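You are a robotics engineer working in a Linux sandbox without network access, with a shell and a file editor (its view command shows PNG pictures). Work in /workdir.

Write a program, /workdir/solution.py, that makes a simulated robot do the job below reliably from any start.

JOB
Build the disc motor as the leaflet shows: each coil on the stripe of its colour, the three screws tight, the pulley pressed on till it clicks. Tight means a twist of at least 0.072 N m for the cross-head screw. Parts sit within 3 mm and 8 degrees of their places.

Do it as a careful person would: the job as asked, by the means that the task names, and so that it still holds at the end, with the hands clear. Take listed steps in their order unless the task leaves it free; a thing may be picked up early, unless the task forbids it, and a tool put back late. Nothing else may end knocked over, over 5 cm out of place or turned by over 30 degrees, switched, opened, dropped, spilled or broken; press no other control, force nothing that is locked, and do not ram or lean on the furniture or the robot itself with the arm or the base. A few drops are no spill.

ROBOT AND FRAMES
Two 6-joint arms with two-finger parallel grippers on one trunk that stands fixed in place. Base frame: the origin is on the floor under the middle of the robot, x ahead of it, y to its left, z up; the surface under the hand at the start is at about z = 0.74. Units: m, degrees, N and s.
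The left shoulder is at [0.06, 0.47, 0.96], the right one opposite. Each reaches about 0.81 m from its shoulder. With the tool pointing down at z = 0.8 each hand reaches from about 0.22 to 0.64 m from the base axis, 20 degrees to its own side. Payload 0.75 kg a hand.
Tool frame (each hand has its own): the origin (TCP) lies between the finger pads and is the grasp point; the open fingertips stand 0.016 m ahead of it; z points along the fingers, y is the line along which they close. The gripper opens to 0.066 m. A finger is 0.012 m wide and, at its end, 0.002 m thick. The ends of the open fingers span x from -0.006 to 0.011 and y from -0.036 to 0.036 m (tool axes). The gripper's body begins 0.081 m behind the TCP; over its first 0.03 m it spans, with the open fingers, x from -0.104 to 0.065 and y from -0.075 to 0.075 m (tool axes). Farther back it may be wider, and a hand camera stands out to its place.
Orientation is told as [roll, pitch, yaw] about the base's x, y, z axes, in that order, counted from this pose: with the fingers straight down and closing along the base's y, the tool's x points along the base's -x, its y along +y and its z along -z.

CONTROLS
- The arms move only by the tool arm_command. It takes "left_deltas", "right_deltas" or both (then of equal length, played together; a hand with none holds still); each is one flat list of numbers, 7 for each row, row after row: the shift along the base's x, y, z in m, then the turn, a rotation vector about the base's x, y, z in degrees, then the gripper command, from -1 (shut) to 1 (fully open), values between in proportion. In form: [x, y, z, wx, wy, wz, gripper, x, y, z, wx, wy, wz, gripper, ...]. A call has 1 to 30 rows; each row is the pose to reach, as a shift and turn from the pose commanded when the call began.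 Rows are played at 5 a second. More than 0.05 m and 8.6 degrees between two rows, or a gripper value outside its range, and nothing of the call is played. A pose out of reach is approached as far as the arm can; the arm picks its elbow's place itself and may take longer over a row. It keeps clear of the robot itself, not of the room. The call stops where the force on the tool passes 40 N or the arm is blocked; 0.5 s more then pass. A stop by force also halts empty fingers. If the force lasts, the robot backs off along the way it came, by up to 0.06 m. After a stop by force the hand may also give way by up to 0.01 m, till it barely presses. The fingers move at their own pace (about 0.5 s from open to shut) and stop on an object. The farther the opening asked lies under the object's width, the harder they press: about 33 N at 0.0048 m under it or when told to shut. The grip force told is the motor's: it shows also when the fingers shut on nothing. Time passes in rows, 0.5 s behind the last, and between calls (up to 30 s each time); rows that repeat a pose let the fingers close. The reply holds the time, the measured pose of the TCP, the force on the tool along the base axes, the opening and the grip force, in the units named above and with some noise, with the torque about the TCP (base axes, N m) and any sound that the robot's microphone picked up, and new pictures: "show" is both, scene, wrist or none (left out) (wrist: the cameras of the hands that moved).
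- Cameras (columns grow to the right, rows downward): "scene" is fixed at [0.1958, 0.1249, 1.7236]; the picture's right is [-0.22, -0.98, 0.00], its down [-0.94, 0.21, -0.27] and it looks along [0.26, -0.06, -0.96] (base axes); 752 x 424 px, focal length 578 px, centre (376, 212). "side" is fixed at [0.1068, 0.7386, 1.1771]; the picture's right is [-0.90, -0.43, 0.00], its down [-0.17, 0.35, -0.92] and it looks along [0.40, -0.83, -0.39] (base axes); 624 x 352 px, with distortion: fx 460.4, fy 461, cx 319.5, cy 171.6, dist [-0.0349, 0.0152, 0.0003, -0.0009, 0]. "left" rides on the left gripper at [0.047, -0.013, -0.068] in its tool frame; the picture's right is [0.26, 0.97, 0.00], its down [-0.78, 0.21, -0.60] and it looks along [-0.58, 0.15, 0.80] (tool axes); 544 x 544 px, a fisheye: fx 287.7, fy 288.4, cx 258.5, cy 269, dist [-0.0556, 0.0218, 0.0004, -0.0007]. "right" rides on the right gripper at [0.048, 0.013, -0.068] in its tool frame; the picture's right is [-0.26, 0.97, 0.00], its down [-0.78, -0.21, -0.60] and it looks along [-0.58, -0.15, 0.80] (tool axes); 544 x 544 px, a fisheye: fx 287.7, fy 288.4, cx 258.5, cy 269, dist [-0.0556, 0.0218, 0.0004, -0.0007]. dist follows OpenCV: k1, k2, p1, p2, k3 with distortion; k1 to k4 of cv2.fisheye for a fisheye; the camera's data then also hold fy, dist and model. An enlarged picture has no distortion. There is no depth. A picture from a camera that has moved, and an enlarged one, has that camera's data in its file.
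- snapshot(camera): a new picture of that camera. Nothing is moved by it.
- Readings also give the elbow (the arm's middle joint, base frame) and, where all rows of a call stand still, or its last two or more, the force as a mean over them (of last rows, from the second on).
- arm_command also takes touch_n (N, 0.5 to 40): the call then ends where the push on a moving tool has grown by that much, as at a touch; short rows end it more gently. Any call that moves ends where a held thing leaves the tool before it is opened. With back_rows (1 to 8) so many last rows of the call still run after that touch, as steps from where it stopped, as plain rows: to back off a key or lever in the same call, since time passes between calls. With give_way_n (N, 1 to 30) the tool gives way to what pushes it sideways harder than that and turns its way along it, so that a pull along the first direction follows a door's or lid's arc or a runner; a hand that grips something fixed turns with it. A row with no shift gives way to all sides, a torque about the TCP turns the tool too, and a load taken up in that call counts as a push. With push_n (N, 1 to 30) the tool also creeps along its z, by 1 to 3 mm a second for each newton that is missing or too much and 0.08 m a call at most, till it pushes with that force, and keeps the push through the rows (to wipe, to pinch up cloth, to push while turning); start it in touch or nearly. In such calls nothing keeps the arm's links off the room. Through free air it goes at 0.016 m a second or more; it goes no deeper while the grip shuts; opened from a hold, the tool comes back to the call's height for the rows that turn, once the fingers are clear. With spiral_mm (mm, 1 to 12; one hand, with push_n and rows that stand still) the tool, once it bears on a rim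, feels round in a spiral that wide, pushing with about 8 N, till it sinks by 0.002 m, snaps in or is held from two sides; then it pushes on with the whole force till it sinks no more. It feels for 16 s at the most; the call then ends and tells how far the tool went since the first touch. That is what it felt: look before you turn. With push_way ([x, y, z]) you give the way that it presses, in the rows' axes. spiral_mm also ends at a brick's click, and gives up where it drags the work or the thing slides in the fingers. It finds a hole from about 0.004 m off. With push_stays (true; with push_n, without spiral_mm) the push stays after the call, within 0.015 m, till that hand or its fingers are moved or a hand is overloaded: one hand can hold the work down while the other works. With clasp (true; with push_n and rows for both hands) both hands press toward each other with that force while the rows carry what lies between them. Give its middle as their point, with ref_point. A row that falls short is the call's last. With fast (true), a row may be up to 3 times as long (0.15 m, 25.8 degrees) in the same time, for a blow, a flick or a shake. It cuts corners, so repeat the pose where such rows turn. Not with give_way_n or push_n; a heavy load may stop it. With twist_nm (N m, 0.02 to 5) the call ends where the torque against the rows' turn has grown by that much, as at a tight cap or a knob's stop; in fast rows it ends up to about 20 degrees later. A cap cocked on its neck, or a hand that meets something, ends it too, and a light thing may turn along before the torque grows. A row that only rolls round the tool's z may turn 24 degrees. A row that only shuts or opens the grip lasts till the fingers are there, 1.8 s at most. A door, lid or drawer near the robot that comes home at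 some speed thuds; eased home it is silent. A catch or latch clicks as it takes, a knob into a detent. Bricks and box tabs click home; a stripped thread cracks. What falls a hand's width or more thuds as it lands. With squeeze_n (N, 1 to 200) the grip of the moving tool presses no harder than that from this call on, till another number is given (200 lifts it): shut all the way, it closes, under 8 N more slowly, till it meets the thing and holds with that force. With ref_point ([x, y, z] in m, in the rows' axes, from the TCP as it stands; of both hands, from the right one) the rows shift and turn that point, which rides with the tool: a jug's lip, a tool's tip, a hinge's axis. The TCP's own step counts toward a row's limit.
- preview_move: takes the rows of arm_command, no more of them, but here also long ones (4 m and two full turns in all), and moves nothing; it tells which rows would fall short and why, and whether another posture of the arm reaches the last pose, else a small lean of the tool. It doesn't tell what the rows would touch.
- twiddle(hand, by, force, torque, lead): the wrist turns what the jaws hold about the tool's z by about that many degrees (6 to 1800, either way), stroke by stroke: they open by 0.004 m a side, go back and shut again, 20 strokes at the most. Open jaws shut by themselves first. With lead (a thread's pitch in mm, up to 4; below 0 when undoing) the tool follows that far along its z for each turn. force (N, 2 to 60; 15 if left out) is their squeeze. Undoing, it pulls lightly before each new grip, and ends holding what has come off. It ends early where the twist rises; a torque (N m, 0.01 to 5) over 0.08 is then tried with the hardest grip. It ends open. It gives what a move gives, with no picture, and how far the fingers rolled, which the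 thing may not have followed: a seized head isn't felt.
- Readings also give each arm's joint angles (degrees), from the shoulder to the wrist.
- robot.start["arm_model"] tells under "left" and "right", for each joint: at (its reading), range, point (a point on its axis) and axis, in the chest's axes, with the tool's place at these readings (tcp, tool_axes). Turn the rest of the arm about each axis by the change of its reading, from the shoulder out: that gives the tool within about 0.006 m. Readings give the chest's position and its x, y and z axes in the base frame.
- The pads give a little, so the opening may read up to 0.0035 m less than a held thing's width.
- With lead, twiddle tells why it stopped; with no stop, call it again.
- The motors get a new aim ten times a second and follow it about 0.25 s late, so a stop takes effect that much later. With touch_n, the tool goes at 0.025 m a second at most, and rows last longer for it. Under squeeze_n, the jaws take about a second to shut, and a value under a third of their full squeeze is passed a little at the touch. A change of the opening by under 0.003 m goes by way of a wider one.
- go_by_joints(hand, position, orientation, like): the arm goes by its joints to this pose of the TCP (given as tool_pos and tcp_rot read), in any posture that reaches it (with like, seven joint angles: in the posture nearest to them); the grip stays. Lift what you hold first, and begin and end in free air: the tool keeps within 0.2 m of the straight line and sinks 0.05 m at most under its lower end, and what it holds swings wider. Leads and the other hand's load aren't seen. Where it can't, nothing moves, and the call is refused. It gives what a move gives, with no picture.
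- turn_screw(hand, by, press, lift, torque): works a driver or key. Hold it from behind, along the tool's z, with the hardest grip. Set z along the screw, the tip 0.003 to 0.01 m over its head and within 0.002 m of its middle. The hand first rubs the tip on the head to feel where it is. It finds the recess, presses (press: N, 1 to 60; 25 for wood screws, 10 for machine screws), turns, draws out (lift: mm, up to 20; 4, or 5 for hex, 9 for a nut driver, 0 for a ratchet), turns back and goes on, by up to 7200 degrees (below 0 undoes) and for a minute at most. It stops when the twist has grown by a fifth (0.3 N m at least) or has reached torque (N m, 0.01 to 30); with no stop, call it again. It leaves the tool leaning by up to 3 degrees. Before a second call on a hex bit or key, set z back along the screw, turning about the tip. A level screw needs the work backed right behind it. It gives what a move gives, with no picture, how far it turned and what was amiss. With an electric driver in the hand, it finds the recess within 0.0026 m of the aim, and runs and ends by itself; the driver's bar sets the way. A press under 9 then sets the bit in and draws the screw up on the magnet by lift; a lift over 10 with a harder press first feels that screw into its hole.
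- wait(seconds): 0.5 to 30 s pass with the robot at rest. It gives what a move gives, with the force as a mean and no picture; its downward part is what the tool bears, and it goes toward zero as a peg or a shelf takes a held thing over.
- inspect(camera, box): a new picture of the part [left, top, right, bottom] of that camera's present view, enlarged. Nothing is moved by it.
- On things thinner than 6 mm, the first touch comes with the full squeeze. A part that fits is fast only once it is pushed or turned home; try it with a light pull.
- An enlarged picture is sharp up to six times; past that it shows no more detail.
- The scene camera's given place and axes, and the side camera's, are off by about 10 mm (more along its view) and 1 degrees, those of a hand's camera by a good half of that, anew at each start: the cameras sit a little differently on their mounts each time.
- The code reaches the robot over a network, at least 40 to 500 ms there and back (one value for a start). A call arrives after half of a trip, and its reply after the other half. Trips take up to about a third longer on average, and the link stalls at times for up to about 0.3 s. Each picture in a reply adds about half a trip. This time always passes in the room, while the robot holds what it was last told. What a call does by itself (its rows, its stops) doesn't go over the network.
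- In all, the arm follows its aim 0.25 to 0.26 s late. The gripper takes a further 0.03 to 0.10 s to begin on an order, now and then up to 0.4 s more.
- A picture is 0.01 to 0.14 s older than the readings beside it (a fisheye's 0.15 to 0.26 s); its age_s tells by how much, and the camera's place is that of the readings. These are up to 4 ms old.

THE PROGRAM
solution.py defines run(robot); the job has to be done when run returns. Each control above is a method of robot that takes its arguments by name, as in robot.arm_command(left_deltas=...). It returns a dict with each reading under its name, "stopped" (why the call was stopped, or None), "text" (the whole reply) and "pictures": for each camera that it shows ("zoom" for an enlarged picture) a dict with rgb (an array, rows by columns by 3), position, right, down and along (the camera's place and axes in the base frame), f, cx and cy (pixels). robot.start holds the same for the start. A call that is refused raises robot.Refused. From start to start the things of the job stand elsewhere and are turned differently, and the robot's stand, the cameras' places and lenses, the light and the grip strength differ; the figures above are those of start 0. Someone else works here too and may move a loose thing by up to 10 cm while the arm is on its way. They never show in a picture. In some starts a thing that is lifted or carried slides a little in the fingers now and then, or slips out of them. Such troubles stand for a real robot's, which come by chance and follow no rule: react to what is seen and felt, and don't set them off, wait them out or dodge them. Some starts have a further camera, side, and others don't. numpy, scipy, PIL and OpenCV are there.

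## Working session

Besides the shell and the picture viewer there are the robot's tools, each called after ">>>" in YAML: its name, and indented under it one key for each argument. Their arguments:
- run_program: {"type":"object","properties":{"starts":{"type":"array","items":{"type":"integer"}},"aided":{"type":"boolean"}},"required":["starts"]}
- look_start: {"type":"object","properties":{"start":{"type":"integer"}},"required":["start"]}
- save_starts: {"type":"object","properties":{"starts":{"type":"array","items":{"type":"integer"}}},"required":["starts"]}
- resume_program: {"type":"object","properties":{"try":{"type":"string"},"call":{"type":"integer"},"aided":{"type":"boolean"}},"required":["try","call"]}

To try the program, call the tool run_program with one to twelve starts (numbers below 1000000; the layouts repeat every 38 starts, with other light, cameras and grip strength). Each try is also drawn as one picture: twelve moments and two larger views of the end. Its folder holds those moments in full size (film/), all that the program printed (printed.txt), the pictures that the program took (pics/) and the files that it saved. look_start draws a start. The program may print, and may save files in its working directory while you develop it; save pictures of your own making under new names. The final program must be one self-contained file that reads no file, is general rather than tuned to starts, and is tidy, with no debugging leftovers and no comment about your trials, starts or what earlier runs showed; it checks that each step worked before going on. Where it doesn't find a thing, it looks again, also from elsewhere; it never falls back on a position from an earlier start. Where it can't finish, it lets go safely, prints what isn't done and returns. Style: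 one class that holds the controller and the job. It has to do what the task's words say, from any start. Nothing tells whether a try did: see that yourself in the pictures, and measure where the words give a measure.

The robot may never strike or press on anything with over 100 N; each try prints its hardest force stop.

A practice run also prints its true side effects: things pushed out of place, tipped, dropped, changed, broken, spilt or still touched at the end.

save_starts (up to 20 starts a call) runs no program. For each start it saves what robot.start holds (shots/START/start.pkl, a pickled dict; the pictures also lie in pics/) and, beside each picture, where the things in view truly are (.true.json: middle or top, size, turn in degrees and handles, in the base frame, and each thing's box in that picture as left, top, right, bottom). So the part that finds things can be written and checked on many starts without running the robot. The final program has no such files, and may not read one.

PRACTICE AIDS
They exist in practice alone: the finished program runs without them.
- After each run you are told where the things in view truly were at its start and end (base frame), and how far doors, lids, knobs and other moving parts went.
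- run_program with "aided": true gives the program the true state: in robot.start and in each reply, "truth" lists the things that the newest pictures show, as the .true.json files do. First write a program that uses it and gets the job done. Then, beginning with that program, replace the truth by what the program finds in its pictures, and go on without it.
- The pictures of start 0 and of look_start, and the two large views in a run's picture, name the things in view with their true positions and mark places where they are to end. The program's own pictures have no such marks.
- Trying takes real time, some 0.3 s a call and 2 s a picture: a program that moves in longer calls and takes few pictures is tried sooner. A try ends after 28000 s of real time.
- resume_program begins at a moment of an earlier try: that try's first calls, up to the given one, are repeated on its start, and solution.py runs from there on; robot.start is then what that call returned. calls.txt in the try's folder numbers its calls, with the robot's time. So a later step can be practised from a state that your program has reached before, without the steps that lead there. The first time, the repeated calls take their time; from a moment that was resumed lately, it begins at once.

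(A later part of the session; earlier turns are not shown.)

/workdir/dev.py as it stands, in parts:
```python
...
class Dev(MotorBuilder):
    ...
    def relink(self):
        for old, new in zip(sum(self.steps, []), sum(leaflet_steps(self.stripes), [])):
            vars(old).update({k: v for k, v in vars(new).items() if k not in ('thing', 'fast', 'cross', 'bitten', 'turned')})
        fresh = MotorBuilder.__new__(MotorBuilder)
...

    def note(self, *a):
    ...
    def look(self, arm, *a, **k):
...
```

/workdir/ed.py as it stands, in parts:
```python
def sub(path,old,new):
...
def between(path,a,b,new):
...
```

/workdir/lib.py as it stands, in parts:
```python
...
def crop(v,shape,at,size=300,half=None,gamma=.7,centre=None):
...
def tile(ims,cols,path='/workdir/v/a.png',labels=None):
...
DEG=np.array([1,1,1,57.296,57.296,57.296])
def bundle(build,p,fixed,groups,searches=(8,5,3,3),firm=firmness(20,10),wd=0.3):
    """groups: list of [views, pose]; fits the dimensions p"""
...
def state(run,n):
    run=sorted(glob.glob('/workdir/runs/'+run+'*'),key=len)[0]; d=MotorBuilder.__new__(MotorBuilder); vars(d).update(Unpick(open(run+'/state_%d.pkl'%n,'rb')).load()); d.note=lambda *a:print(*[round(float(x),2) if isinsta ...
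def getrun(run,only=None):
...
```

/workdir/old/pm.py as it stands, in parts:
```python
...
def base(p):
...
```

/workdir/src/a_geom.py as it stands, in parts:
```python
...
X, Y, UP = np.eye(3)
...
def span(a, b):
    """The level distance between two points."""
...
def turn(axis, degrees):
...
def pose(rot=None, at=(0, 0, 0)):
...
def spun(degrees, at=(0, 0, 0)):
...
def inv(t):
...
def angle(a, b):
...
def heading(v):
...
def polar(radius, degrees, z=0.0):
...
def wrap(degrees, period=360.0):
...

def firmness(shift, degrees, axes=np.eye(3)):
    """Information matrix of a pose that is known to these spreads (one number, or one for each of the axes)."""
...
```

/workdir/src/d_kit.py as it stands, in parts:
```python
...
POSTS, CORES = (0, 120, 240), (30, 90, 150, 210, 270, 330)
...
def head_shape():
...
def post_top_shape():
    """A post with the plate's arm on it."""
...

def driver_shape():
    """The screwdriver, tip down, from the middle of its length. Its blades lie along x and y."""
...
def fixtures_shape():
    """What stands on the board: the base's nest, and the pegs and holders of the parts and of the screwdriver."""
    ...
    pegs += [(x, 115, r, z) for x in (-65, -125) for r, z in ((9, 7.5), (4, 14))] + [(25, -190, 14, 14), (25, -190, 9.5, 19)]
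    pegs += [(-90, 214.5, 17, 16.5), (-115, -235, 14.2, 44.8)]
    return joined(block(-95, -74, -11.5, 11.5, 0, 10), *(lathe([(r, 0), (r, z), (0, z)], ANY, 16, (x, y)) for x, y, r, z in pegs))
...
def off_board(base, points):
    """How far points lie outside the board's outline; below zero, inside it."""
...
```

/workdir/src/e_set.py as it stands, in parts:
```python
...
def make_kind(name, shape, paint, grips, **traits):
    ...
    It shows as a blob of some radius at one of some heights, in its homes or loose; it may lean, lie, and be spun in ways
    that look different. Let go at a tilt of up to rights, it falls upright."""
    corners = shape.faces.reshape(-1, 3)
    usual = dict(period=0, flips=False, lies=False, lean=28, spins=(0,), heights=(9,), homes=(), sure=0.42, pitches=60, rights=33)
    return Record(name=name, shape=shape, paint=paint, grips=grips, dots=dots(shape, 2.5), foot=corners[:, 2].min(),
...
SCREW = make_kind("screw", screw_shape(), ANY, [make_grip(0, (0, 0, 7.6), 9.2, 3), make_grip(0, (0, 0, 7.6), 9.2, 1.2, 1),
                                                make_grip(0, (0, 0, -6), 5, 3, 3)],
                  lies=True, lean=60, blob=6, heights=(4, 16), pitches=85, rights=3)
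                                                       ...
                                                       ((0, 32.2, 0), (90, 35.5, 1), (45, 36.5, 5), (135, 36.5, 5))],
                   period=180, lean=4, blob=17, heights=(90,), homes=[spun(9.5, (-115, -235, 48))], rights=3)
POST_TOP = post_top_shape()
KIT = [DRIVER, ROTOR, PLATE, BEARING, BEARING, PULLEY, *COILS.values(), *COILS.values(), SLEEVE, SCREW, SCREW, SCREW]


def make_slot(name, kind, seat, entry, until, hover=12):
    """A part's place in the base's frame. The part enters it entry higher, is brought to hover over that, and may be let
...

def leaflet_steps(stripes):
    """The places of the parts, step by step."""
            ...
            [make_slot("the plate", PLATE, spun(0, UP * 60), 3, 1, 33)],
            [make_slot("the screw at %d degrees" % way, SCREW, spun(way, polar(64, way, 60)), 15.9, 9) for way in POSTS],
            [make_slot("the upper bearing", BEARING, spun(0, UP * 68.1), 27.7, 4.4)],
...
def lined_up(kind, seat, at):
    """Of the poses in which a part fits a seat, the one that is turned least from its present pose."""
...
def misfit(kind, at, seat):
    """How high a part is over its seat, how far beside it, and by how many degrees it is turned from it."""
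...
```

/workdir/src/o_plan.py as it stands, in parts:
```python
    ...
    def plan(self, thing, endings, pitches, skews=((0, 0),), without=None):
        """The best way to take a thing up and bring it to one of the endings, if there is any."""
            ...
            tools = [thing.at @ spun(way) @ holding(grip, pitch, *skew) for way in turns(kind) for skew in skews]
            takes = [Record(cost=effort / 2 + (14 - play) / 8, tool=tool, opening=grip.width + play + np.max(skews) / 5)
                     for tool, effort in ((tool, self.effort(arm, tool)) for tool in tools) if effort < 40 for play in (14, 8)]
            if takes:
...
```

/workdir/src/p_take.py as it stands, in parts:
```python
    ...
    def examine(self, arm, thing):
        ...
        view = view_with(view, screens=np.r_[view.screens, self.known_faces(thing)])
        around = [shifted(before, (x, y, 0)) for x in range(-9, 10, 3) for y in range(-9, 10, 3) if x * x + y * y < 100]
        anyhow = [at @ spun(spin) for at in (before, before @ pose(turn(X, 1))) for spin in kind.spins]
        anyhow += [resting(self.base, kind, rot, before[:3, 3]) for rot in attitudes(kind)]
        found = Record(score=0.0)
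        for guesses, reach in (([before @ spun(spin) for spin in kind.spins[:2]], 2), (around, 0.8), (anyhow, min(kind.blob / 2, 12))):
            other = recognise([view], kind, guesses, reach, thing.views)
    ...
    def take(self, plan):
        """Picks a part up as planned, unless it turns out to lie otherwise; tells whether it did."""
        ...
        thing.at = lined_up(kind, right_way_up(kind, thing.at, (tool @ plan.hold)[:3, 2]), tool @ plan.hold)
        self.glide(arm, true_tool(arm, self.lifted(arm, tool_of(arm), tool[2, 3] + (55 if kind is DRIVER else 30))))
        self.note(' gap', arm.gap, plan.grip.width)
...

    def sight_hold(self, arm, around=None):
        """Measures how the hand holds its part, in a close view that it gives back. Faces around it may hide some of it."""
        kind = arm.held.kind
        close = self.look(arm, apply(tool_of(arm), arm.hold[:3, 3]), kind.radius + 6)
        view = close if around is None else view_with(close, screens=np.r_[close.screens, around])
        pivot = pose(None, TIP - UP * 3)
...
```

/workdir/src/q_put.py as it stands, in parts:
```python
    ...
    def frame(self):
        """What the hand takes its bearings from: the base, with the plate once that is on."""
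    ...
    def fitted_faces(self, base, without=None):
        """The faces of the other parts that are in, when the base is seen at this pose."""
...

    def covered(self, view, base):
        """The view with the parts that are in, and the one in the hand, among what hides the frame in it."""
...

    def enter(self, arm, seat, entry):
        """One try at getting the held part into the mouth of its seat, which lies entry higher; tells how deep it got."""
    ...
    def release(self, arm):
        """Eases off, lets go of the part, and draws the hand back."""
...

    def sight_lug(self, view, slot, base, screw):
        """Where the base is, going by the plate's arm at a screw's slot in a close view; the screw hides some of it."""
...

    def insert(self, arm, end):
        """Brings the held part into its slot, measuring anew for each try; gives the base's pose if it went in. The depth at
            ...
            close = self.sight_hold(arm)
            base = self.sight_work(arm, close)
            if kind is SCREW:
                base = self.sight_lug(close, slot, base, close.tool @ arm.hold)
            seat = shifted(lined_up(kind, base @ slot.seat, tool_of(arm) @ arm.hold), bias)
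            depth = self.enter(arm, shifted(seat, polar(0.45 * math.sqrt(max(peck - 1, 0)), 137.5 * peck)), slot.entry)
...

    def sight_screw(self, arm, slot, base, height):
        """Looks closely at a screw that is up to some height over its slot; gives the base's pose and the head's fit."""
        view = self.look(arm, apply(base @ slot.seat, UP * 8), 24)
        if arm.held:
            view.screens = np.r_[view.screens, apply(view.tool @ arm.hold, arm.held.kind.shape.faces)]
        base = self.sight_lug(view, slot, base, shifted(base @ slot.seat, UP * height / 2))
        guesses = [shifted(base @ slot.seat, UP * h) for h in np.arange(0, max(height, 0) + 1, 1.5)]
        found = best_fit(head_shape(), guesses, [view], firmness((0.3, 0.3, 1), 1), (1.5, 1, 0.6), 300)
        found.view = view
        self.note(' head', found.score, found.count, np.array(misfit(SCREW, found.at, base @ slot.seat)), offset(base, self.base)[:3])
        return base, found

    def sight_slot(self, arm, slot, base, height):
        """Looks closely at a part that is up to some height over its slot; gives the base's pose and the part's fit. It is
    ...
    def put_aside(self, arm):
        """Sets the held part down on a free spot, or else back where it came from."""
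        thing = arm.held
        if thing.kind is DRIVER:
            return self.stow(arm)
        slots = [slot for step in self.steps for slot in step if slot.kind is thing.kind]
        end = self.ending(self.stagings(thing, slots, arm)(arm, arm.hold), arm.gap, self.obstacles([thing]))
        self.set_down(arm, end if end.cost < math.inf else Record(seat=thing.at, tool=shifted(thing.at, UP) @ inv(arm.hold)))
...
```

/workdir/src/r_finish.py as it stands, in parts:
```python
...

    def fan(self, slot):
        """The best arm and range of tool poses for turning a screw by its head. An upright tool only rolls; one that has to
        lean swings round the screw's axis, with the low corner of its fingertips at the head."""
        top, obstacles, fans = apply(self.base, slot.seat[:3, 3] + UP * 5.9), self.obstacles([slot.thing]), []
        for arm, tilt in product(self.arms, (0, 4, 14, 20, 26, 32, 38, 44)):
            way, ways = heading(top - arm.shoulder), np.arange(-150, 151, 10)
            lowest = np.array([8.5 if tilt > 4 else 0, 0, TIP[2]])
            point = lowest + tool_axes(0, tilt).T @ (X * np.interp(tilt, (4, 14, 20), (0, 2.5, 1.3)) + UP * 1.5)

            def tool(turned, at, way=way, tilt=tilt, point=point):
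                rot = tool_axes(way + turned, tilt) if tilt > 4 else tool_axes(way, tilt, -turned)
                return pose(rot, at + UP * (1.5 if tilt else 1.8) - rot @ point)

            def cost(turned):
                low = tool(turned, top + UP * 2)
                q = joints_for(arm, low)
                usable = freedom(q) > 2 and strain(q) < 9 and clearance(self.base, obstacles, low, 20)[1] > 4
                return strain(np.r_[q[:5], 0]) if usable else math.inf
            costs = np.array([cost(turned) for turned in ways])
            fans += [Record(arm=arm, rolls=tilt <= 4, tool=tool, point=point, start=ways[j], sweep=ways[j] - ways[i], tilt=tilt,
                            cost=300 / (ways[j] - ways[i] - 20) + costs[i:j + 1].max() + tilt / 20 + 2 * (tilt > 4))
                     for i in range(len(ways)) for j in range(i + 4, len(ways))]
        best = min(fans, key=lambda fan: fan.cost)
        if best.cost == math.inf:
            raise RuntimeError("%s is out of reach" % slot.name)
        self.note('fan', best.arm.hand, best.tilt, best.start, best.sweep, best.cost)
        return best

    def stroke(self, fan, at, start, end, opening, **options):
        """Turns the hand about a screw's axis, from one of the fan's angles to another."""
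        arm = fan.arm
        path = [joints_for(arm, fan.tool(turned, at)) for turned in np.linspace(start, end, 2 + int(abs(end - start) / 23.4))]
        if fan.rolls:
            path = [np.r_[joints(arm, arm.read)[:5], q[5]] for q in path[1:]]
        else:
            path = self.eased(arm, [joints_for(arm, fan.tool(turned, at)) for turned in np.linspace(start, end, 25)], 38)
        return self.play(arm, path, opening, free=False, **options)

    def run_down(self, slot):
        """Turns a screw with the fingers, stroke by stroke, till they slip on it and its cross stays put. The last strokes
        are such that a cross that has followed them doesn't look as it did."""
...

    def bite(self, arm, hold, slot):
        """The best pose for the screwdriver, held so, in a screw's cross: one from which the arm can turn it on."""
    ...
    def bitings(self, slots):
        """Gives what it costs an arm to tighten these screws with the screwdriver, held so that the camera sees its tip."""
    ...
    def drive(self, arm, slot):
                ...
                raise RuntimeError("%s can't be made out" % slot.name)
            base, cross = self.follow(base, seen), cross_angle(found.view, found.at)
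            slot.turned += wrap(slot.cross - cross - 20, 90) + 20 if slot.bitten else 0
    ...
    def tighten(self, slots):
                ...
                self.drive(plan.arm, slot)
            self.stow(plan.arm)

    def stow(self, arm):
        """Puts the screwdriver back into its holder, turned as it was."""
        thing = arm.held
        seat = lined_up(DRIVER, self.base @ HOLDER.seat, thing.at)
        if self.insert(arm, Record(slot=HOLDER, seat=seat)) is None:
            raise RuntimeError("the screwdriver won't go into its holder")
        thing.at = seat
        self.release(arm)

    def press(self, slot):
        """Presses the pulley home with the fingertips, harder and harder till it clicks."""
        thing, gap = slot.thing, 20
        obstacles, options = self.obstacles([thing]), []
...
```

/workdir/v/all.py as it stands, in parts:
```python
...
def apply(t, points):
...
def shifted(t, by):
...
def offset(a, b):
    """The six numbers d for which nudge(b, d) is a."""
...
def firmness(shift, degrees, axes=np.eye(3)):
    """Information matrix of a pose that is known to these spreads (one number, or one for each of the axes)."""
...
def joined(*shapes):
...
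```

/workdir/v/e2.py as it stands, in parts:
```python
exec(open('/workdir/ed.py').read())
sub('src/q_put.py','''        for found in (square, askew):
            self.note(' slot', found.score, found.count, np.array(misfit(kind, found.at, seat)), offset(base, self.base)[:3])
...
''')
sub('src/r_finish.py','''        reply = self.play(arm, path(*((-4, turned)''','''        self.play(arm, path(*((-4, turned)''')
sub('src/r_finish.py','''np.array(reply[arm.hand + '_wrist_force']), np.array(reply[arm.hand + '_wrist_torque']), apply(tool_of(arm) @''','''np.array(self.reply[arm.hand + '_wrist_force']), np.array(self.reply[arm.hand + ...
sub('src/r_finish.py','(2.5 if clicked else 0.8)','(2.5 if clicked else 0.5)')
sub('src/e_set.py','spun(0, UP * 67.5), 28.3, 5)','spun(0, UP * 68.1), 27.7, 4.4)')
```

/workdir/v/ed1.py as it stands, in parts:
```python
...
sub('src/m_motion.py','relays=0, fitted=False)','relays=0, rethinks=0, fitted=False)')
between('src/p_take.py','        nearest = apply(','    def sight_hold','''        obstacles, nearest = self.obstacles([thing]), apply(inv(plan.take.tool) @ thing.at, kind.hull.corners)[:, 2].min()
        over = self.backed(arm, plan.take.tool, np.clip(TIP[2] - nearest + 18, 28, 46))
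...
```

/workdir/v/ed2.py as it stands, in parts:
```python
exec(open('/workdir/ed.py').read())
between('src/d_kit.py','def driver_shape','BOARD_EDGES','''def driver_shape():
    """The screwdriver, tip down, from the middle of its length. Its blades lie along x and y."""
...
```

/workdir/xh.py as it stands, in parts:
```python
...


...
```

```bash
cd /workdir && cat > v/r7.py <<'EOF'
exec(open('/workdir/lib.py').read())
def build(p): return lathe([(p['r0'],-48),(p['r'],p['top']),(p['mouth'],p['top']),(p['hole'],p['top']-p['deep']),(p['hole'],-20)],PLAIN,24,quiet=(0,4))
p=dict(r0=14.2,r=14.2,top=-3.2,mouth=5.2,hole=3.6,deep=1.6)
groups=[];ims=[]
for s,n,cp in ((27,733,681),(35,778,720),(33,926,867),(34,1668,1608),(30,1214,1169)):
    run='034_start%d'%s; L=getrun(run,[n]); v=L.views[0]; d=state(run,cp)
    v.screens=np.r_[v.screens,apply(v.tool@v.hold,DRIVER.shape.faces)]
    g=(-8,0,8); f=best_fit(build(p),[shifted(d.base@HOLDER.seat,(x,y,0)) for x,y in product(g,g)],[v],firmness((6,6,0.6),0.3),(5,3,1.5,1,0.8),400)
    print(s,f.score,f.count,offset(f.at,d.base@HOLDER.seat)*DEG); groups.append([[v],f.at])
p,poses=bundle(build,p,('r',),groups,(5,4,3,3),firmness((4,4,1.5),0.3))
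for g,a in zip(groups,poses):
    print(offset(a,g[1])*DEG); ims.append(crop(g[0][0],build(p),a,300))
tile(ims,5)
EOF
python3 v/r7.py
```

```text
27 0.6973237280688208 296 [ 2.74  1.93 -1.25 -0.15 -0.02  0.01]
35 0.6331566303306726 321 [ 3.29  4.96 -1.81 -0.22 -0.01  0.  ]
33 0.645347699978613 321 [ 3.4   0.51 -2.03  0.05 -0.04  0.01]
34 0.6786346020954835 304 [10.23 -4.48 -2.78  0.06  0.1   0.02]
30 0.2289826536826663 320 [-6.8   2.11 -0.22 -0.38 -0.05  0.02]
r0=13.87(0.05) top=-6.71(0.64) mouth=4.14(0.03) hole=4.04(0.07) deep=0.41(0.16)
[ 0.18 -0.    2.75 -0.01  0.37  0.03]
[0.17 1.1  1.28 0.82 1.17 0.09]
[ 0.34 -0.07  2.64  0.03  0.18 -0.03]
[ 0.63 -0.03  2.03 -0.01  0.21 -0.01]
[-8.77  1.37 -9.33 -0.08  0.2   0.1 ]
```

View /workdir/v/a.png

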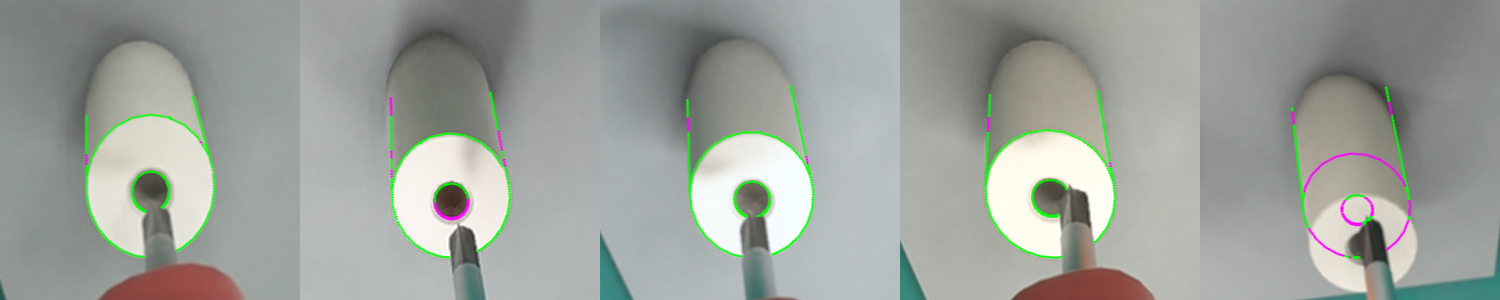

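```bash
cd /workdir && cat > v/e1.py <<'EOF'
exec(open('/workdir/ed.py').read())
# shapes
sub('src/d_kit.py','''def driver_shape():''','''def holder_shape():
    """The screwdriver's holder, from the middle of the screwdriver in it."""
    return lathe([(0, -48), (14, -48), (14, -3), (4.05, -3), (4.05, -30)], [PLAIN] * 3 + [ANY], 24, quiet=(0, 4))


def driver_shape():''')
sub('src/d_kit.py','(-115, -235, 14.2, 44.8)','(-115, -235, 14, 45)')
sub('src/e_set.py','''Let go at a tilt of up to rights, it falls upright."""''','''Let go at a tilt of up to rights, it falls upright. Taken up, it has to rise straight through
    some heights."""''')
sub('src/e_set.py','''    usual = dict(period=0, flips=False, lies=False, lean=28, spins=(0,), heights=(9,), homes=(), sure=0.42, pitches=60, rights=33)''',
'''    usual = dict(period=0, flips=False, lies=False, lean=28, spins=(0,), heights=(9,), homes=(), sure=0.42, pitches=60, rights=33,
                 rises=(0,))''')
sub('src/e_set.py','''period=180, lean=4, blob=17, heights=(90,), homes=[spun(9.5, (-115, -235, 48))], rights=3)
POST_TOP = post_top_shape()
''','''period=180, lies=True, lean=4, blob=17, heights=(90, 16), homes=[spun(9.5, (-115, -235, 48))], rights=-1,
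                   rises=(0, 60))
''')
between('src/e_set.py','def make_slot','def leaflet_steps','''def make_slot(name, kind, seat, entry, until, hover=12, mouth=None):
    """A part's place in the base's frame. The part enters it entry higher, is brought to hover over that, and may be let
    go until higher than its place. A narrow one is found by the shape round its mouth."""
    return Record(name=name, kind=kind, seat=seat, entry=entry, until=until, hover=hover, mouth=mouth, thing=None, run=0.0,
                  cross=None, bitten=False, turned=0.0, fast=False)


HOLDER = make_slot("the screwdriver", DRIVER, DRIVER.homes[0], 43, 12, mouth=holder_shape())
THREAD = 2180  # degrees by which a screw turns from where its thread takes to where its head bears


''')
sub('src/e_set.py','''spun(way, polar(64, way, 60)), 15.9, 9) for way in POSTS],''','''spun(way, polar(64, way, 60)), 15.9, 9, mouth=post_top_shape())
             for way in POSTS],''')
sub('src/o_plan.py','''            takes = [Record(cost=effort / 2 + (14 - play) / 8, tool=tool, opening=grip.width + play + np.max(skews) / 5)
                     for tool, effort in ((tool, self.effort(arm, tool)) for tool in tools) if effort < 40 for play in (14, 8)]''',
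'''            efforts = [max(self.effort(arm, shifted(tool, UP * rise)) for rise in kind.rises) for tool in tools]
            takes = [Record(cost=effort / 2 + (14 - play) / 8, tool=tool, opening=grip.width + play + np.max(skews) / 5)
                     for tool, effort in zip(tools, efforts) if effort < 40 for play in (14, 8)]''')
sub('src/p_take.py','tool[2, 3] + (55 if kind is DRIVER else 30))))','tool[2, 3] + max(30, *kind.rises))))')
# tracking
between('src/q_put.py','    def covered(','    def enter(','''    def covered(self, view, base=None):
        """The view with the part in the hand, and those that are in a base at this pose, among what hides the frame in it."""
        held = [apply(view.tool @ view.arm.hold, view.arm.held.kind.shape.faces)] if view.arm.held else []
        return view_with(view, screens=np.concatenate([view.screens] + held + ([] if base is None else [self.fitted_faces(base)])))

    def sight_work(self, arm, *close):
        """Where the base is, as this hand sees it from where it stands. It is looked for further and further from where it
        was, and followed if the board has clearly slid."""
        view, best = self.look(arm), Record(score=0.0)
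        whole, level = joined(self.frame(), fixtures_shape(), surface(self.fitted_faces(np.eye(4)))), firmness((6, 6, 1.5), (0.4, 0.4, 4))
        for enough, guesses, firm, searches in ((0.58, [self.base], firmness(3, 0.7), (5, 2.5)),
                                                (0.48, [self.base], firmness(8, 2), (14, 8, 4, 2.5)),
                                                (0.33, around(self.base, 8, 3), level, (7, 5, 4, 3, 2.5)),
                                                (0.33, around(self.base, 10, 10), level, (8, 7, 6, 5, 4, 3, 2.5))):
            rough = best_fit(whole, guesses, [self.covered(view)], firm, searches, 900)
            found = fit(self.frame(), rough.at, [self.covered(v, rough.at) for v in (view, *close)], firmness(1, 0.3), (2, 1.1), 700)
            self.note(' work', rough.score, found.score, found.count, offset(found.at, self.base) * DEG)
            best = found if found.score > best.score and found.count > 60 else best
            if best.score > enough:
                slid = offset(best.at, self.base)
                if best.score > 0.45 and (np.linalg.norm(slid[:2]) > 4 or abs(slid[5]) > 0.03):
                    self.follow(self.base, best.at)
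                return best.at
        raise RuntimeError("the motor's base can't be made out")

    def follow(self, before, after):
        """Takes note that the board has slid by as much as the base was seen to move; gives the base's pose moved so."""
        shift, turned = (after - before)[:3, 3] * (1, 1, 0), heading(after[:3, 0]) - heading(before[:3, 0])
        base = spun(heading(self.base[:3, 0]) + turned, self.base[:3, 3] + shift)
        move = base @ inv(self.base)
        for thing in self.things:
            if thing.at is not None and off_board(self.base, thing.at[:3, 3]) < 0:
                thing.at = move @ thing.at
        self.furniture, self.fixed = (np.where(off_board(self.base, points)[..., None] < 0, apply(move, points), points)
                                      for points in (self.furniture, self.fixed))
        self.base = base
        return pose(turn(UP, turned) @ before[:3, :3], before[:3, 3] + shift)

''')
between('src/q_put.py','    def sight_lug(','    def insert(','''    def sight_mouth(self, view, slot, base):
        """Where the base is, going by what stands round a slot's mouth in a close view, and whether that was seen."""
        view, seat = self.covered(view, base), base @ slot.seat
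        for step, steps, searches in ((2, 1, (1.5, 1, 0.7)), (6, 3, (4, 3, 2, 1.2, 0.7))):
            found = best_fit(slot.mouth, around(seat, step, steps), [view], firmness((0.75 * step, 0.75 * step, 0.4), 0.3), searches,
                             400, lambda one: one.score * min(1, one.count / 100))
            self.note(' lug', found.score, found.count, (found.at - seat)[:3, 3])
            if found.score > 0.42:
                return shifted(base, (found.at - seat)[:3, 3]), True
        return base, False

''')
sub('src/q_put.py','''            base = self.sight_work(arm, close)
            if kind is SCREW:
                base = self.sight_lug(close, slot, base, close.tool @ arm.hold)
''','''            base = self.base if slot is HOLDER else self.sight_work(arm, close)
            if slot.mouth:
                base, _ = self.sight_mouth(close, slot, base)
''')
between('src/q_put.py','    def sight_screw(','    def sight_slot(','''    def sight_screw(self, arm, slot, base, height):
        """Looks closely at a screw that is up to some height over its slot; gives the base's pose and the head's fit."""
        view = self.look(arm, apply(base @ slot.seat, UP * 8), 24)
        screw = apply(shifted(base @ slot.seat, UP * height / 2), SCREW.shape.faces)[:0 if slot.thing else None]
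        base, mouth_seen = self.sight_mouth(view_with(view, screens=np.r_[view.screens, screw]), slot, base)
        guesses = [shifted(base @ slot.seat, UP * h) for h in np.arange(0, max(height, 0) + 1, 1.5)]
        found = best_fit(head_shape(), guesses, [self.covered(view)], firmness((0.3, 0.3, 1), 1), (1.5, 1, 0.6), 300)
        found.cross, found.missing = cross_angle(view, found.at), mouth_seen and found.count > 100 and found.score < 0.25
        self.note(' head', found.score, found.count, np.array(misfit(SCREW, found.at, base @ slot.seat)), offset(base, self.base)[:3])
        return base, found

''')
sub('src/q_put.py','''        """Sets the held part down on a free spot, or else back where it came from."""
        thing = arm.held
        if thing.kind is DRIVER:
            return self.stow(arm)
        slots = [slot for step in self.steps for slot in step if slot.kind is thing.kind]
''','''        """Puts the screwdriver into its holder; sets anything else down on a free spot, or else back where it came from."""
        thing = arm.held
        if thing.kind is DRIVER and self.stow(arm):
            return
        slots = [slot for slot in sum(self.steps, [HOLDER]) if slot.kind is thing.kind]
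''')
sub('src/a_geom.py','''def firmness(''','''def around(at, step, steps):
    """The pose shifted to the points of a level grid that reaches so many steps to all sides."""
    return [shifted(at, (step * i, step * j, 0)) for i, j in product(range(-steps, steps + 1), repeat=2)]


def firmness(''')
sub('src/p_take.py','''        around = [shifted(before, (x, y, 0)) for x in range(-9, 10, 3) for y in range(-9, 10, 3) if x * x + y * y < 100]
''','''        beside = [at for at in around(before, 3, 3) if span(at[:3, 3], before[:3, 3]) < 10]
''')
sub('src/p_take.py','(around, 0.8)','(beside, 0.8)')
sub('src/p_take.py','def sight_hold(self, arm, around=None):','def sight_hold(self, arm, nearby=None):')
sub('src/p_take.py','Faces around it may hide some of it.','Faces nearby may hide some of it.')
sub('src/p_take.py','view = close if around is None else view_with(close, screens=np.r_[close.screens, around])','view = close if nearby is None else view_with(close, screens=np.r_[close.screens, nearby])')
# fastening
between('src/r_finish.py','    def fan(','    def bite(','''    def fan(self, slot):
        """The best arm and range of tool poses for turning a screw by its head. An upright tool only rolls, and opens so
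        little that a finger stays over the plate; one that has to lean swings round the screw's axis, with the low corner
        of its fingertips at the head. The camera must see past the rotor's shaft where the strokes begin."""
        top, obstacles, fans = apply(self.base, slot.seat[:3, 3] + UP * 5.9), self.obstacles([slot.thing]), []
        others = self.fitted_faces(self.base, slot.thing)
        for arm, tilt in product(self.arms, (0, 4, 14, 20, 26, 32, 38)):
            way, ways, rolls = heading(top - arm.shoulder), np.arange(-150, 151, 10), tilt <= 4
            lowest = np.array([0 if rolls else 8.5, 0, TIP[2]])
            point = lowest + tool_axes(0, tilt).T @ (X * np.interp(tilt, (4, 14, 20), (0, 2.5, 1.3)) + UP * 1.5)

            def tool(turned, at, way=way, tilt=tilt, point=point, rolls=rolls):
                rot = tool_axes(way, tilt, -turned) if rolls else tool_axes(way + turned, tilt)
                return pose(rot, at + UP * (1.5 if tilt else 1.8) - rot @ point)

            def cost(turned):
                low = tool(turned, top + UP * 2)
                q = joints_for(arm, low)
                usable = freedom(q) > 2 and strain(q) < 9 and clearance(self.base, obstacles, low, 20)[1] > 4
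                return strain(np.r_[q[:5], 0]) + rolls * (max(0, 34 - math.degrees(q[2])) / 4) ** 2 if usable else math.inf
            costs = np.array([cost(turned) for turned in ways])
            starts = [j for j in np.flatnonzero(costs < math.inf)
                      if unhidden(others, apply(tool(ways[j], top), true_camera(arm)[:3, 3]), top + ring(18, 0)).all()]
            fans += [Record(arm=arm, rolls=rolls, tool=tool, point=point, start=ways[j], sweep=int(ways[j] - ways[i]), tilt=tilt, gap=15 if rolls else 19,
                            cost=300 / (ways[j] - ways[i] - 20) + costs[i:j + 1].max() + tilt / 30 + (tilt / 34) ** 4 + 2 * (not rolls))
                     for j in starts for i in range(j - 3)]
        best = min(fans + [Record(cost=math.inf)], key=lambda fan: fan.cost)
        if best.cost == math.inf:
            raise RuntimeError("%s is out of reach" % slot.name)
        self.note('fan', best.arm.hand, best.tilt, best.start, best.sweep, best.cost, np.degrees(joints_for(best.arm, best.tool(best.start, top))).round())
        return best

    def straddle(self, fan, goal):
        """Brings the open fingers to both sides of a screw's head; from above, only once they are well over it."""
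        arm, target = fan.arm, apply(goal, fan.point)
        off = offset(tool_of(arm), goal) * (1, 1, 1, 150, 150, 150)
        if off[2] > 6:
            self.glide(arm, shifted(goal, UP * 7))
            self.settle(arm, fan.point, target, 1.0, (4, 10), 3)
        elif np.linalg.norm(off) > 7:
            self.glide(arm, goal)
        self.settle(arm, fan.point, target, 1.2, (-1.0, 1.3), 4)
        self.note(' at head', apply(tool_of(arm), fan.point) - target)

    def stroke(self, fan, at, start, end, opening, **options):
        """Turns the hand about a screw's axis, from one of the fan's angles to another."""
        arm = fan.arm
        path = [joints_for(arm, fan.tool(turned, at)) for turned in np.linspace(start, end, 2 + int(abs(end - start) / 23.4))]
        if fan.rolls:
            path = [np.r_[joints(arm, arm.read)[:5], q[5]] for q in path[1:]]
        else:
            path = self.eased(arm, [joints_for(arm, fan.tool(turned, at)) for turned in np.linspace(start, end, 25)], 38)
        return self.play(arm, path, opening, free=False, **options)

    def run_down(self, slot):
        """Turns a screw with the fingers, stroke by stroke, till its cross stays put while they slip on it. Fingers that
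        slip walk off the head, so near the thread's end the strokes are short and the head is taken in the pads' middle."""
        fan = self.fan(slot)
        arm, thing = fan.arm, slot.thing
        self.take_turn(arm)
        self.travel(arm, fan.tool(fan.start, apply(self.base, slot.seat[:3, 3] + UP * 24)), fan.gap)
        base, height, cross, sweep, held, stays, misses = self.sight_work(arm), 7.0, 0.0, 0, False, 0, 0
        for _ in range(25 + THREAD // fan.sweep):
            seen, found = self.sight_screw(arm, slot, base, height + 1)
            if found.score < 0.35 or misses > 5:
                break
            base, height = self.follow(base, seen), misfit(SCREW, found.at, seen @ slot.seat)[0]
            thing.at = shifted(self.base @ slot.seat, UP * max(height, 0))
            advance, cross = sweep and sweep - 30 + wrap(cross - found.cross - sweep + 30, 90), found.cross
            slot.run += advance
            stays = stays + (held and (height < 1.4 or slot.run > THREAD - 80)) if abs(advance) < 12 else 0
            self.note('screw', _, height, cross, advance, slot.run, stays)
            if stays == 2:
                slot.cross = cross
                break
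            sweep = np.clip(max(THREAD - 50 - slot.run, (height - 1.6) * 430), 40, fan.sweep)
            at = apply(seen @ slot.seat, UP * (5.7 + max(height - 2, 0))) + polar(0.6 * math.sqrt(misses), 137.5 * misses)
            self.straddle(fan, fan.tool(fan.start, at) @ pose(None, -X * fan.rolls * (2.5 if sweep < 60 else 0.7)))
            reply = self.stroke(fan, at, fan.start, fan.start - sweep, 0, squeeze_n=200)
            held = 6.5 < arm.gap < 11 and not reply["stopped"]
            self.note(' stroke', int(sweep), arm.gap, reply[arm.hand + '_finger_force'], apply(inv(tool_of(arm)), at + UP * 1.5) - fan.point, apply(tool_of(arm), fan.point) - at - UP * 1.5)
            if not held:
                misses += 1
                self.glide(arm, shifted(tool_of(arm), UP * 10), opening=fan.gap)
            self.stroke(fan, at + UP * (0.7 if held else 10), fan.start - sweep, fan.start, fan.gap)
        self.glide(arm, shifted(tool_of(arm), UP * 25), 18)
        if found.missing and not sweep:
            slot.thing, slot.run, thing.fitted = None, 0.0, False
            self.lose(thing, thing.at)
        if slot.cross is None:
            raise RuntimeError("%s isn't seen to be down" % slot.name)

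''')
sub('src/r_finish.py','base, cross = self.follow(base, seen), cross_angle(found.view, found.at)','base, cross = self.follow(base, seen), found.cross')
sub('src/r_finish.py','''            self.stow(plan.arm)
''','''            self.put_aside(plan.arm)
''')
between('src/r_finish.py','    def stow(','    def press(','''    def stow(self, arm):
        """Puts the screwdriver back into its holder, turned as it was; tells whether it went in."""
        thing = arm.held
        seat = lined_up(DRIVER, self.base @ HOLDER.seat, thing.at)
        if self.insert(arm, Record(slot=HOLDER, seat=seat)) is None:
            print("The screwdriver won't go into its holder, and is laid down.")
            return False
        thing.at = seat
        self.release(arm)
        return True

''')
sub('dev.py',"""vars(old).update({k: v for k, v in vars(new).items() if k not in ('thing', 'fast', 'cross', 'bitten', 'turned')})""","""vars(old).update({k: v for k, v in vars(new).items() if k not in ('thing', 'fast', 'cross', 'bitten', 'turned', 'run') or k not in vars(old)})""")
sub('lib.py',"d.note=lambda *a:print(","[vars(o).update({k:v for k,v in vars(w).items() if k not in ('thing','fast','cross','bitten','turned','run') or k not in vars(o)}) for o,w in zip(sum(d.steps,[]),sum(leaflet_steps(d.stripes),[]))]; d.note=lambda *a:print(")
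EOF
python3 v/e1.py && python3 -c "exec(open('lib.py').read())" && cat > v/r8.py <<'EOF'
exec(open('/workdir/lib.py').read())
for s,n in eval(sys.argv[1]):
    d=state('034_start%d'%s,n); print('start',s,d.base[:2,3].round()); t=time.time()
    for sl in d.steps[5]:
        try: d.fan(sl)
        except RuntimeError as e: print(e)
    th=[t for t in d.things if t.kind is DRIVER][0]
    for sl in d.steps[5]: sl.cross=20.
    p=d.plan(th,d.bitings(d.steps[5]),80)
    print('   driver',p.cost<1e9 and (p.arm.hand,round(p.cost,1),p.grip.width,np.degrees(joints_for(p.arm,p.take.tool)).round(),np.degrees(joints_for(p.arm,shifted(p.take.tool,UP*60))).round(),round(angle(p.hold[:3,2],-UP)),[round(d.bite(p.arm,p.hold,sl).cost,1) for sl in d.steps[5]]),'%.0fs'%(time.time()-t),flush=True)
EOF
(python3 v/r8.py "((26,408),(27,413),(28,456),(29,455),(30,425),(31,470))" > v/o1.txt & python3 v/r8.py "((32,445),(33,570),(34,551),(35,412),(36,376),(37,445))" > v/o2.txt; wait); cat v/o1.txt v/o2.txt
```

```text
start 26 [471. -85.]
fan right 32 50 100 9.23 [ 32. -25.  42.  30.  59. -73.]
fan right 4 150 300 5.56 [  51.  -21.   30.   -2.   76. -152.]
fan right 0 150 300 1.07 [  43.  -38.   62.   -2.   65. -152.]
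   driver ('right', np.float64(4.9), 32.2, array([  26.,  -52.,   91.,    5.,   74., -166.]), array([  26.,  -58.,   88.,    5.,   83., -165.]), 25, [np.float64(5.9), np.float64(3.3), np.float64(1.1)]) 4s
start 27 [ 490. -112.]
fan right 4 150 300 3.84 [  37.  -23.   33.   -1.   74. -149.]
fan right 4 150 300 1.49 [  47.  -33.   51.   -1.   65. -149.]
fan right 0 150 300 1.07 [  38.  -44.   73.   -1.   59. -149.]
   driver ('right', np.float64(3.0), 32.2, array([ 25., -76., 129., -18.,  16.,  34.]), array([ 25., -86., 125., -11.,  30.,  26.]), 20, [np.float64(2.0), np.float64(1.0), np.float64(0.7)]) 5s
start 28 [476. -75.]
fan right 32 50 100 9.25 [ 30. -25.  43.  35.  59. -70.]
fan right 4 150 300 6.04 [  49.  -22.   29.    3.   78. -148.]
fan right 0 150 300 1.08 [  41.  -38.   61.    3.   67. -148.]
   driver ('right', np.float64(6.1), 35.5, array([ 41., -56., 100., -25.,  66., 139.]), array([ 41., -63.,  97., -23.,  75., 134.]), 30, [np.float64(6.0), np.float64(2.9), np.float64(1.6)]) 4s
start 29 [ 526. -166.]
fan right 26 50 100 8.31 [ 22. -27.  43.  26.  62. -68.]
fan right 4 150 300 1.7 [  39.  -31.   48.    1.   69. -151.]
fan right 0 150 300 1.07 [  29.  -41.   67.    1.   64. -151.]
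   driver ('right', np.float64(2.9), 32.2, array([ 10., -71., 121.,  -0.,  20.,   3.]), array([ 10., -80., 117.,   0.,  32.,   3.]), 20, [np.float64(3.3), np.float64(0.9), np.float64(0.6)]) 4s
start 30 [458.  -6.]
fan right 38 40 80 11.95 [ 33. -23.  40.  39.  51. -70.]
fan left 4 150 300 2.67 [ -49.  -27.   40.    1.   72. -150.]
fan right 4 150 300 1.36 [  44.  -34.   53.    3.   66. -154.]
   driver ('right', np.float64(8.8), 36.5, array([ 49., -61., 109., -39.,  48., 112.]), array([ 49., -69., 106., -34.,  56., 104.]), 30, [np.float64(3.6), np.float64(2.0), np.float64(1.2)]) 4s
start 31 [475.  38.]
fan left 38 40 80 12.14 [-51. -22.  38.  38.  55. -66.]
fan left 4 150 300 1.34 [ -45.  -34.   54.    1.   68. -151.]
fan right 4 150 300 3.49 [  49.  -24.   34.   -1.   74. -152.]
   driver ('right', np.float64(11.6), 36.5, array([  25.,  -44.,   84.,   34.,   74., -134.]), array([  25.,  -51.,   82.,   33.,   81., -129.]), 40, [np.float64(5.2), np.float64(3.8), np.float64(3.3)]) 4s
start 32 [488. -47.]
fan right 26 50 100 8.72 [ 34. -25.  40.  24.  59. -66.]
fan right 4 150 300 3.9 [  51.  -23.   33.   -0.   73. -150.]
fan right 0 150 300 1.07 [  43.  -39.   63.   -0.   62. -150.]
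   driver ('right', np.float64(5.5), 35.5, array([ 42., -59., 103., -25.,  58., 136.]), array([ 42., -66., 100., -23.,  68., 131.]), 25, [np.float64(6.3), np.float64(2.4), np.float64(1.1)]) 4s
start 33 [ 418. -114.]
fan right 4 150 300 1.52 [  40.  -32.   51.   -3.   67. -156.]
fan right 0 150 300 1.12 [  51.  -35.   56.   -3.   69. -156.]
fan right 0 150 300 1.08 [  42.  -50.   83.   -3.   57. -157.]
   driver ('right', np.float64(2.4), 32.2, array([ 31., -82., 137., -28.,  18.,  44.]), array([ 31., -93., 132., -17.,  33.,  32.]), 20, [np.float64(0.8), np.float64(0.7), np.float64(0.8)]) 6s
start 34 [497. -81.]
fan right 26 50 90 9.1 [ 34. -25.  40.  23.  59. -60.]
fan right 4 150 300 5.59 [  50.  -22.   30.   -1.   77. -144.]
fan right 0 150 300 1.07 [  42.  -38.   61.   -1.   66. -144.]
   driver ('right', np.float64(6.3), 35.5, array([ 43., -56., 100., -28.,  65., 139.]), array([ 43., -63.,  97., -27.,  74., 134.]), 30, [np.float64(7.0), np.float64(2.4), np.float64(1.6)]) 4s
start 35 [472. -69.]
fan right 32 50 100 9.22 [ 32. -25.  41.  29.  59. -74.]
fan right 4 150 300 5.78 [  51.  -21.   30.   -3.   76. -153.]
fan right 0 150 300 1.08 [  43.  -38.   61.   -3.   65. -153.]
   driver ('right', np.float64(5.8), 35.5, array([  16.,  -65.,  114.,   34.,   43., -112.]), array([  16.,  -74.,  111.,   28.,   53., -103.]), 25, [np.float64(6.5), np.float64(3.2), np.float64(1.1)]) 4s
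start 36 [431. -73.]
fan right 4 150 300 4.07 [  43.  -23.   32.   -1.   77. -150.]
fan right 4 150 300 1.94 [  54.  -30.   46.   -1.   71. -150.]
fan right 0 150 300 1.07 [  46.  -44.   72.   -1.   62. -149.]
   driver ('right', np.float64(2.8), 32.2, array([  29.,  -60.,  104.,    6.,   66., -166.]), array([  29.,  -67.,  100.,    6.,   77., -164.]), 20, [np.float64(3.0), np.float64(1.1), np.float64(0.7)]) 6s
start 37 [472. -61.]
fan right 26 40 90 8.95 [ 33. -27.  43.  25.  56. -59.]
fan right 4 150 300 4.24 [  49.  -23.   32.    3.   75. -154.]
fan right 0 150 300 1.07 [  41.  -39.   63.    2.   64. -154.]
   driver ('right', np.float64(5.4), 35.5, array([ 40., -59., 103., -22.,  60., 136.]), array([ 40., -66., 100., -20.,  69., 132.]), 25, [np.float64(5.4), np.float64(3.1), np.float64(1.1)]) 4s
```

```bash
cd /workdir && ls src v | head -120 && wc -l src/* && cat mk.sh
```

```text
src:
a_geom.py
b_view.py
c_arm.py
d_kit.py
e_room.py
e_set.py
f_find.py
m_motion.py
n_look.py
o_plan.py
p_take.py
q_put.py
r_finish.py
s_job.py
z_run.py

v:
a.png
all.py
an2.txt
b.png
c.png
c1.py
d.png
d1.py
d2.py
d3.py
d4.py
d5.py
drv.pkl
e1.py
e2.py
ed1.py
ed2.py
f1.py
g1.py
heads.pkl
mock.py
mock2.py
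n11.txt
n9.txt
o1.txt
o2.txt
p1.py
q1.py
q2.py
q3.py
q4.py
q5.py
q6.py
q7.py
q8.py
r1.py
r2.py
r3.py
r4.py
r5.py
r6.py
r7.py
r8.py
s1.py
s2.py
s3.py
t1.py
t10.py
t11.py
t12.py
t13.py
t2.py
t3.py
t4.py
t5.py
t6.py
t7.py
t8.py
t9.py
t9a.txt
t9b.txt
truth0.pkl
   108 src/a_geom.py
   294 src/b_view.py
   128 src/c_arm.py
   142 src/d_kit.py
    67 src/e_room.py
   121 src/e_set.py
   232 src/f_find.py
   191 src/m_motion.py
   167 src/n_look.py
   118 src/o_plan.py
    80 src/p_take.py
   209 src/q_put.py
   207 src/r_finish.py
    68 src/s_job.py
     2 src/z_run.py
  2134 total
#!/bin/bash
# mk.sh experiment.py [resume state]  |  mk.sh final
cd /workdir
if [ "$1" = final ]; then cat src/[a-z]_*.py | grep -v '^ *self\.note(' > solution.py; else
{ cat src/[a-y]_*.py; if [ -n "$2" ]; then echo "RESUME='/workdir/runs/$2'"; else echo "RESUME=None"; fi; cat dev.py xh.py $1; } > solution.py; fi
python3 -c "import ast;ast.parse(open('solution.py').read())"
```

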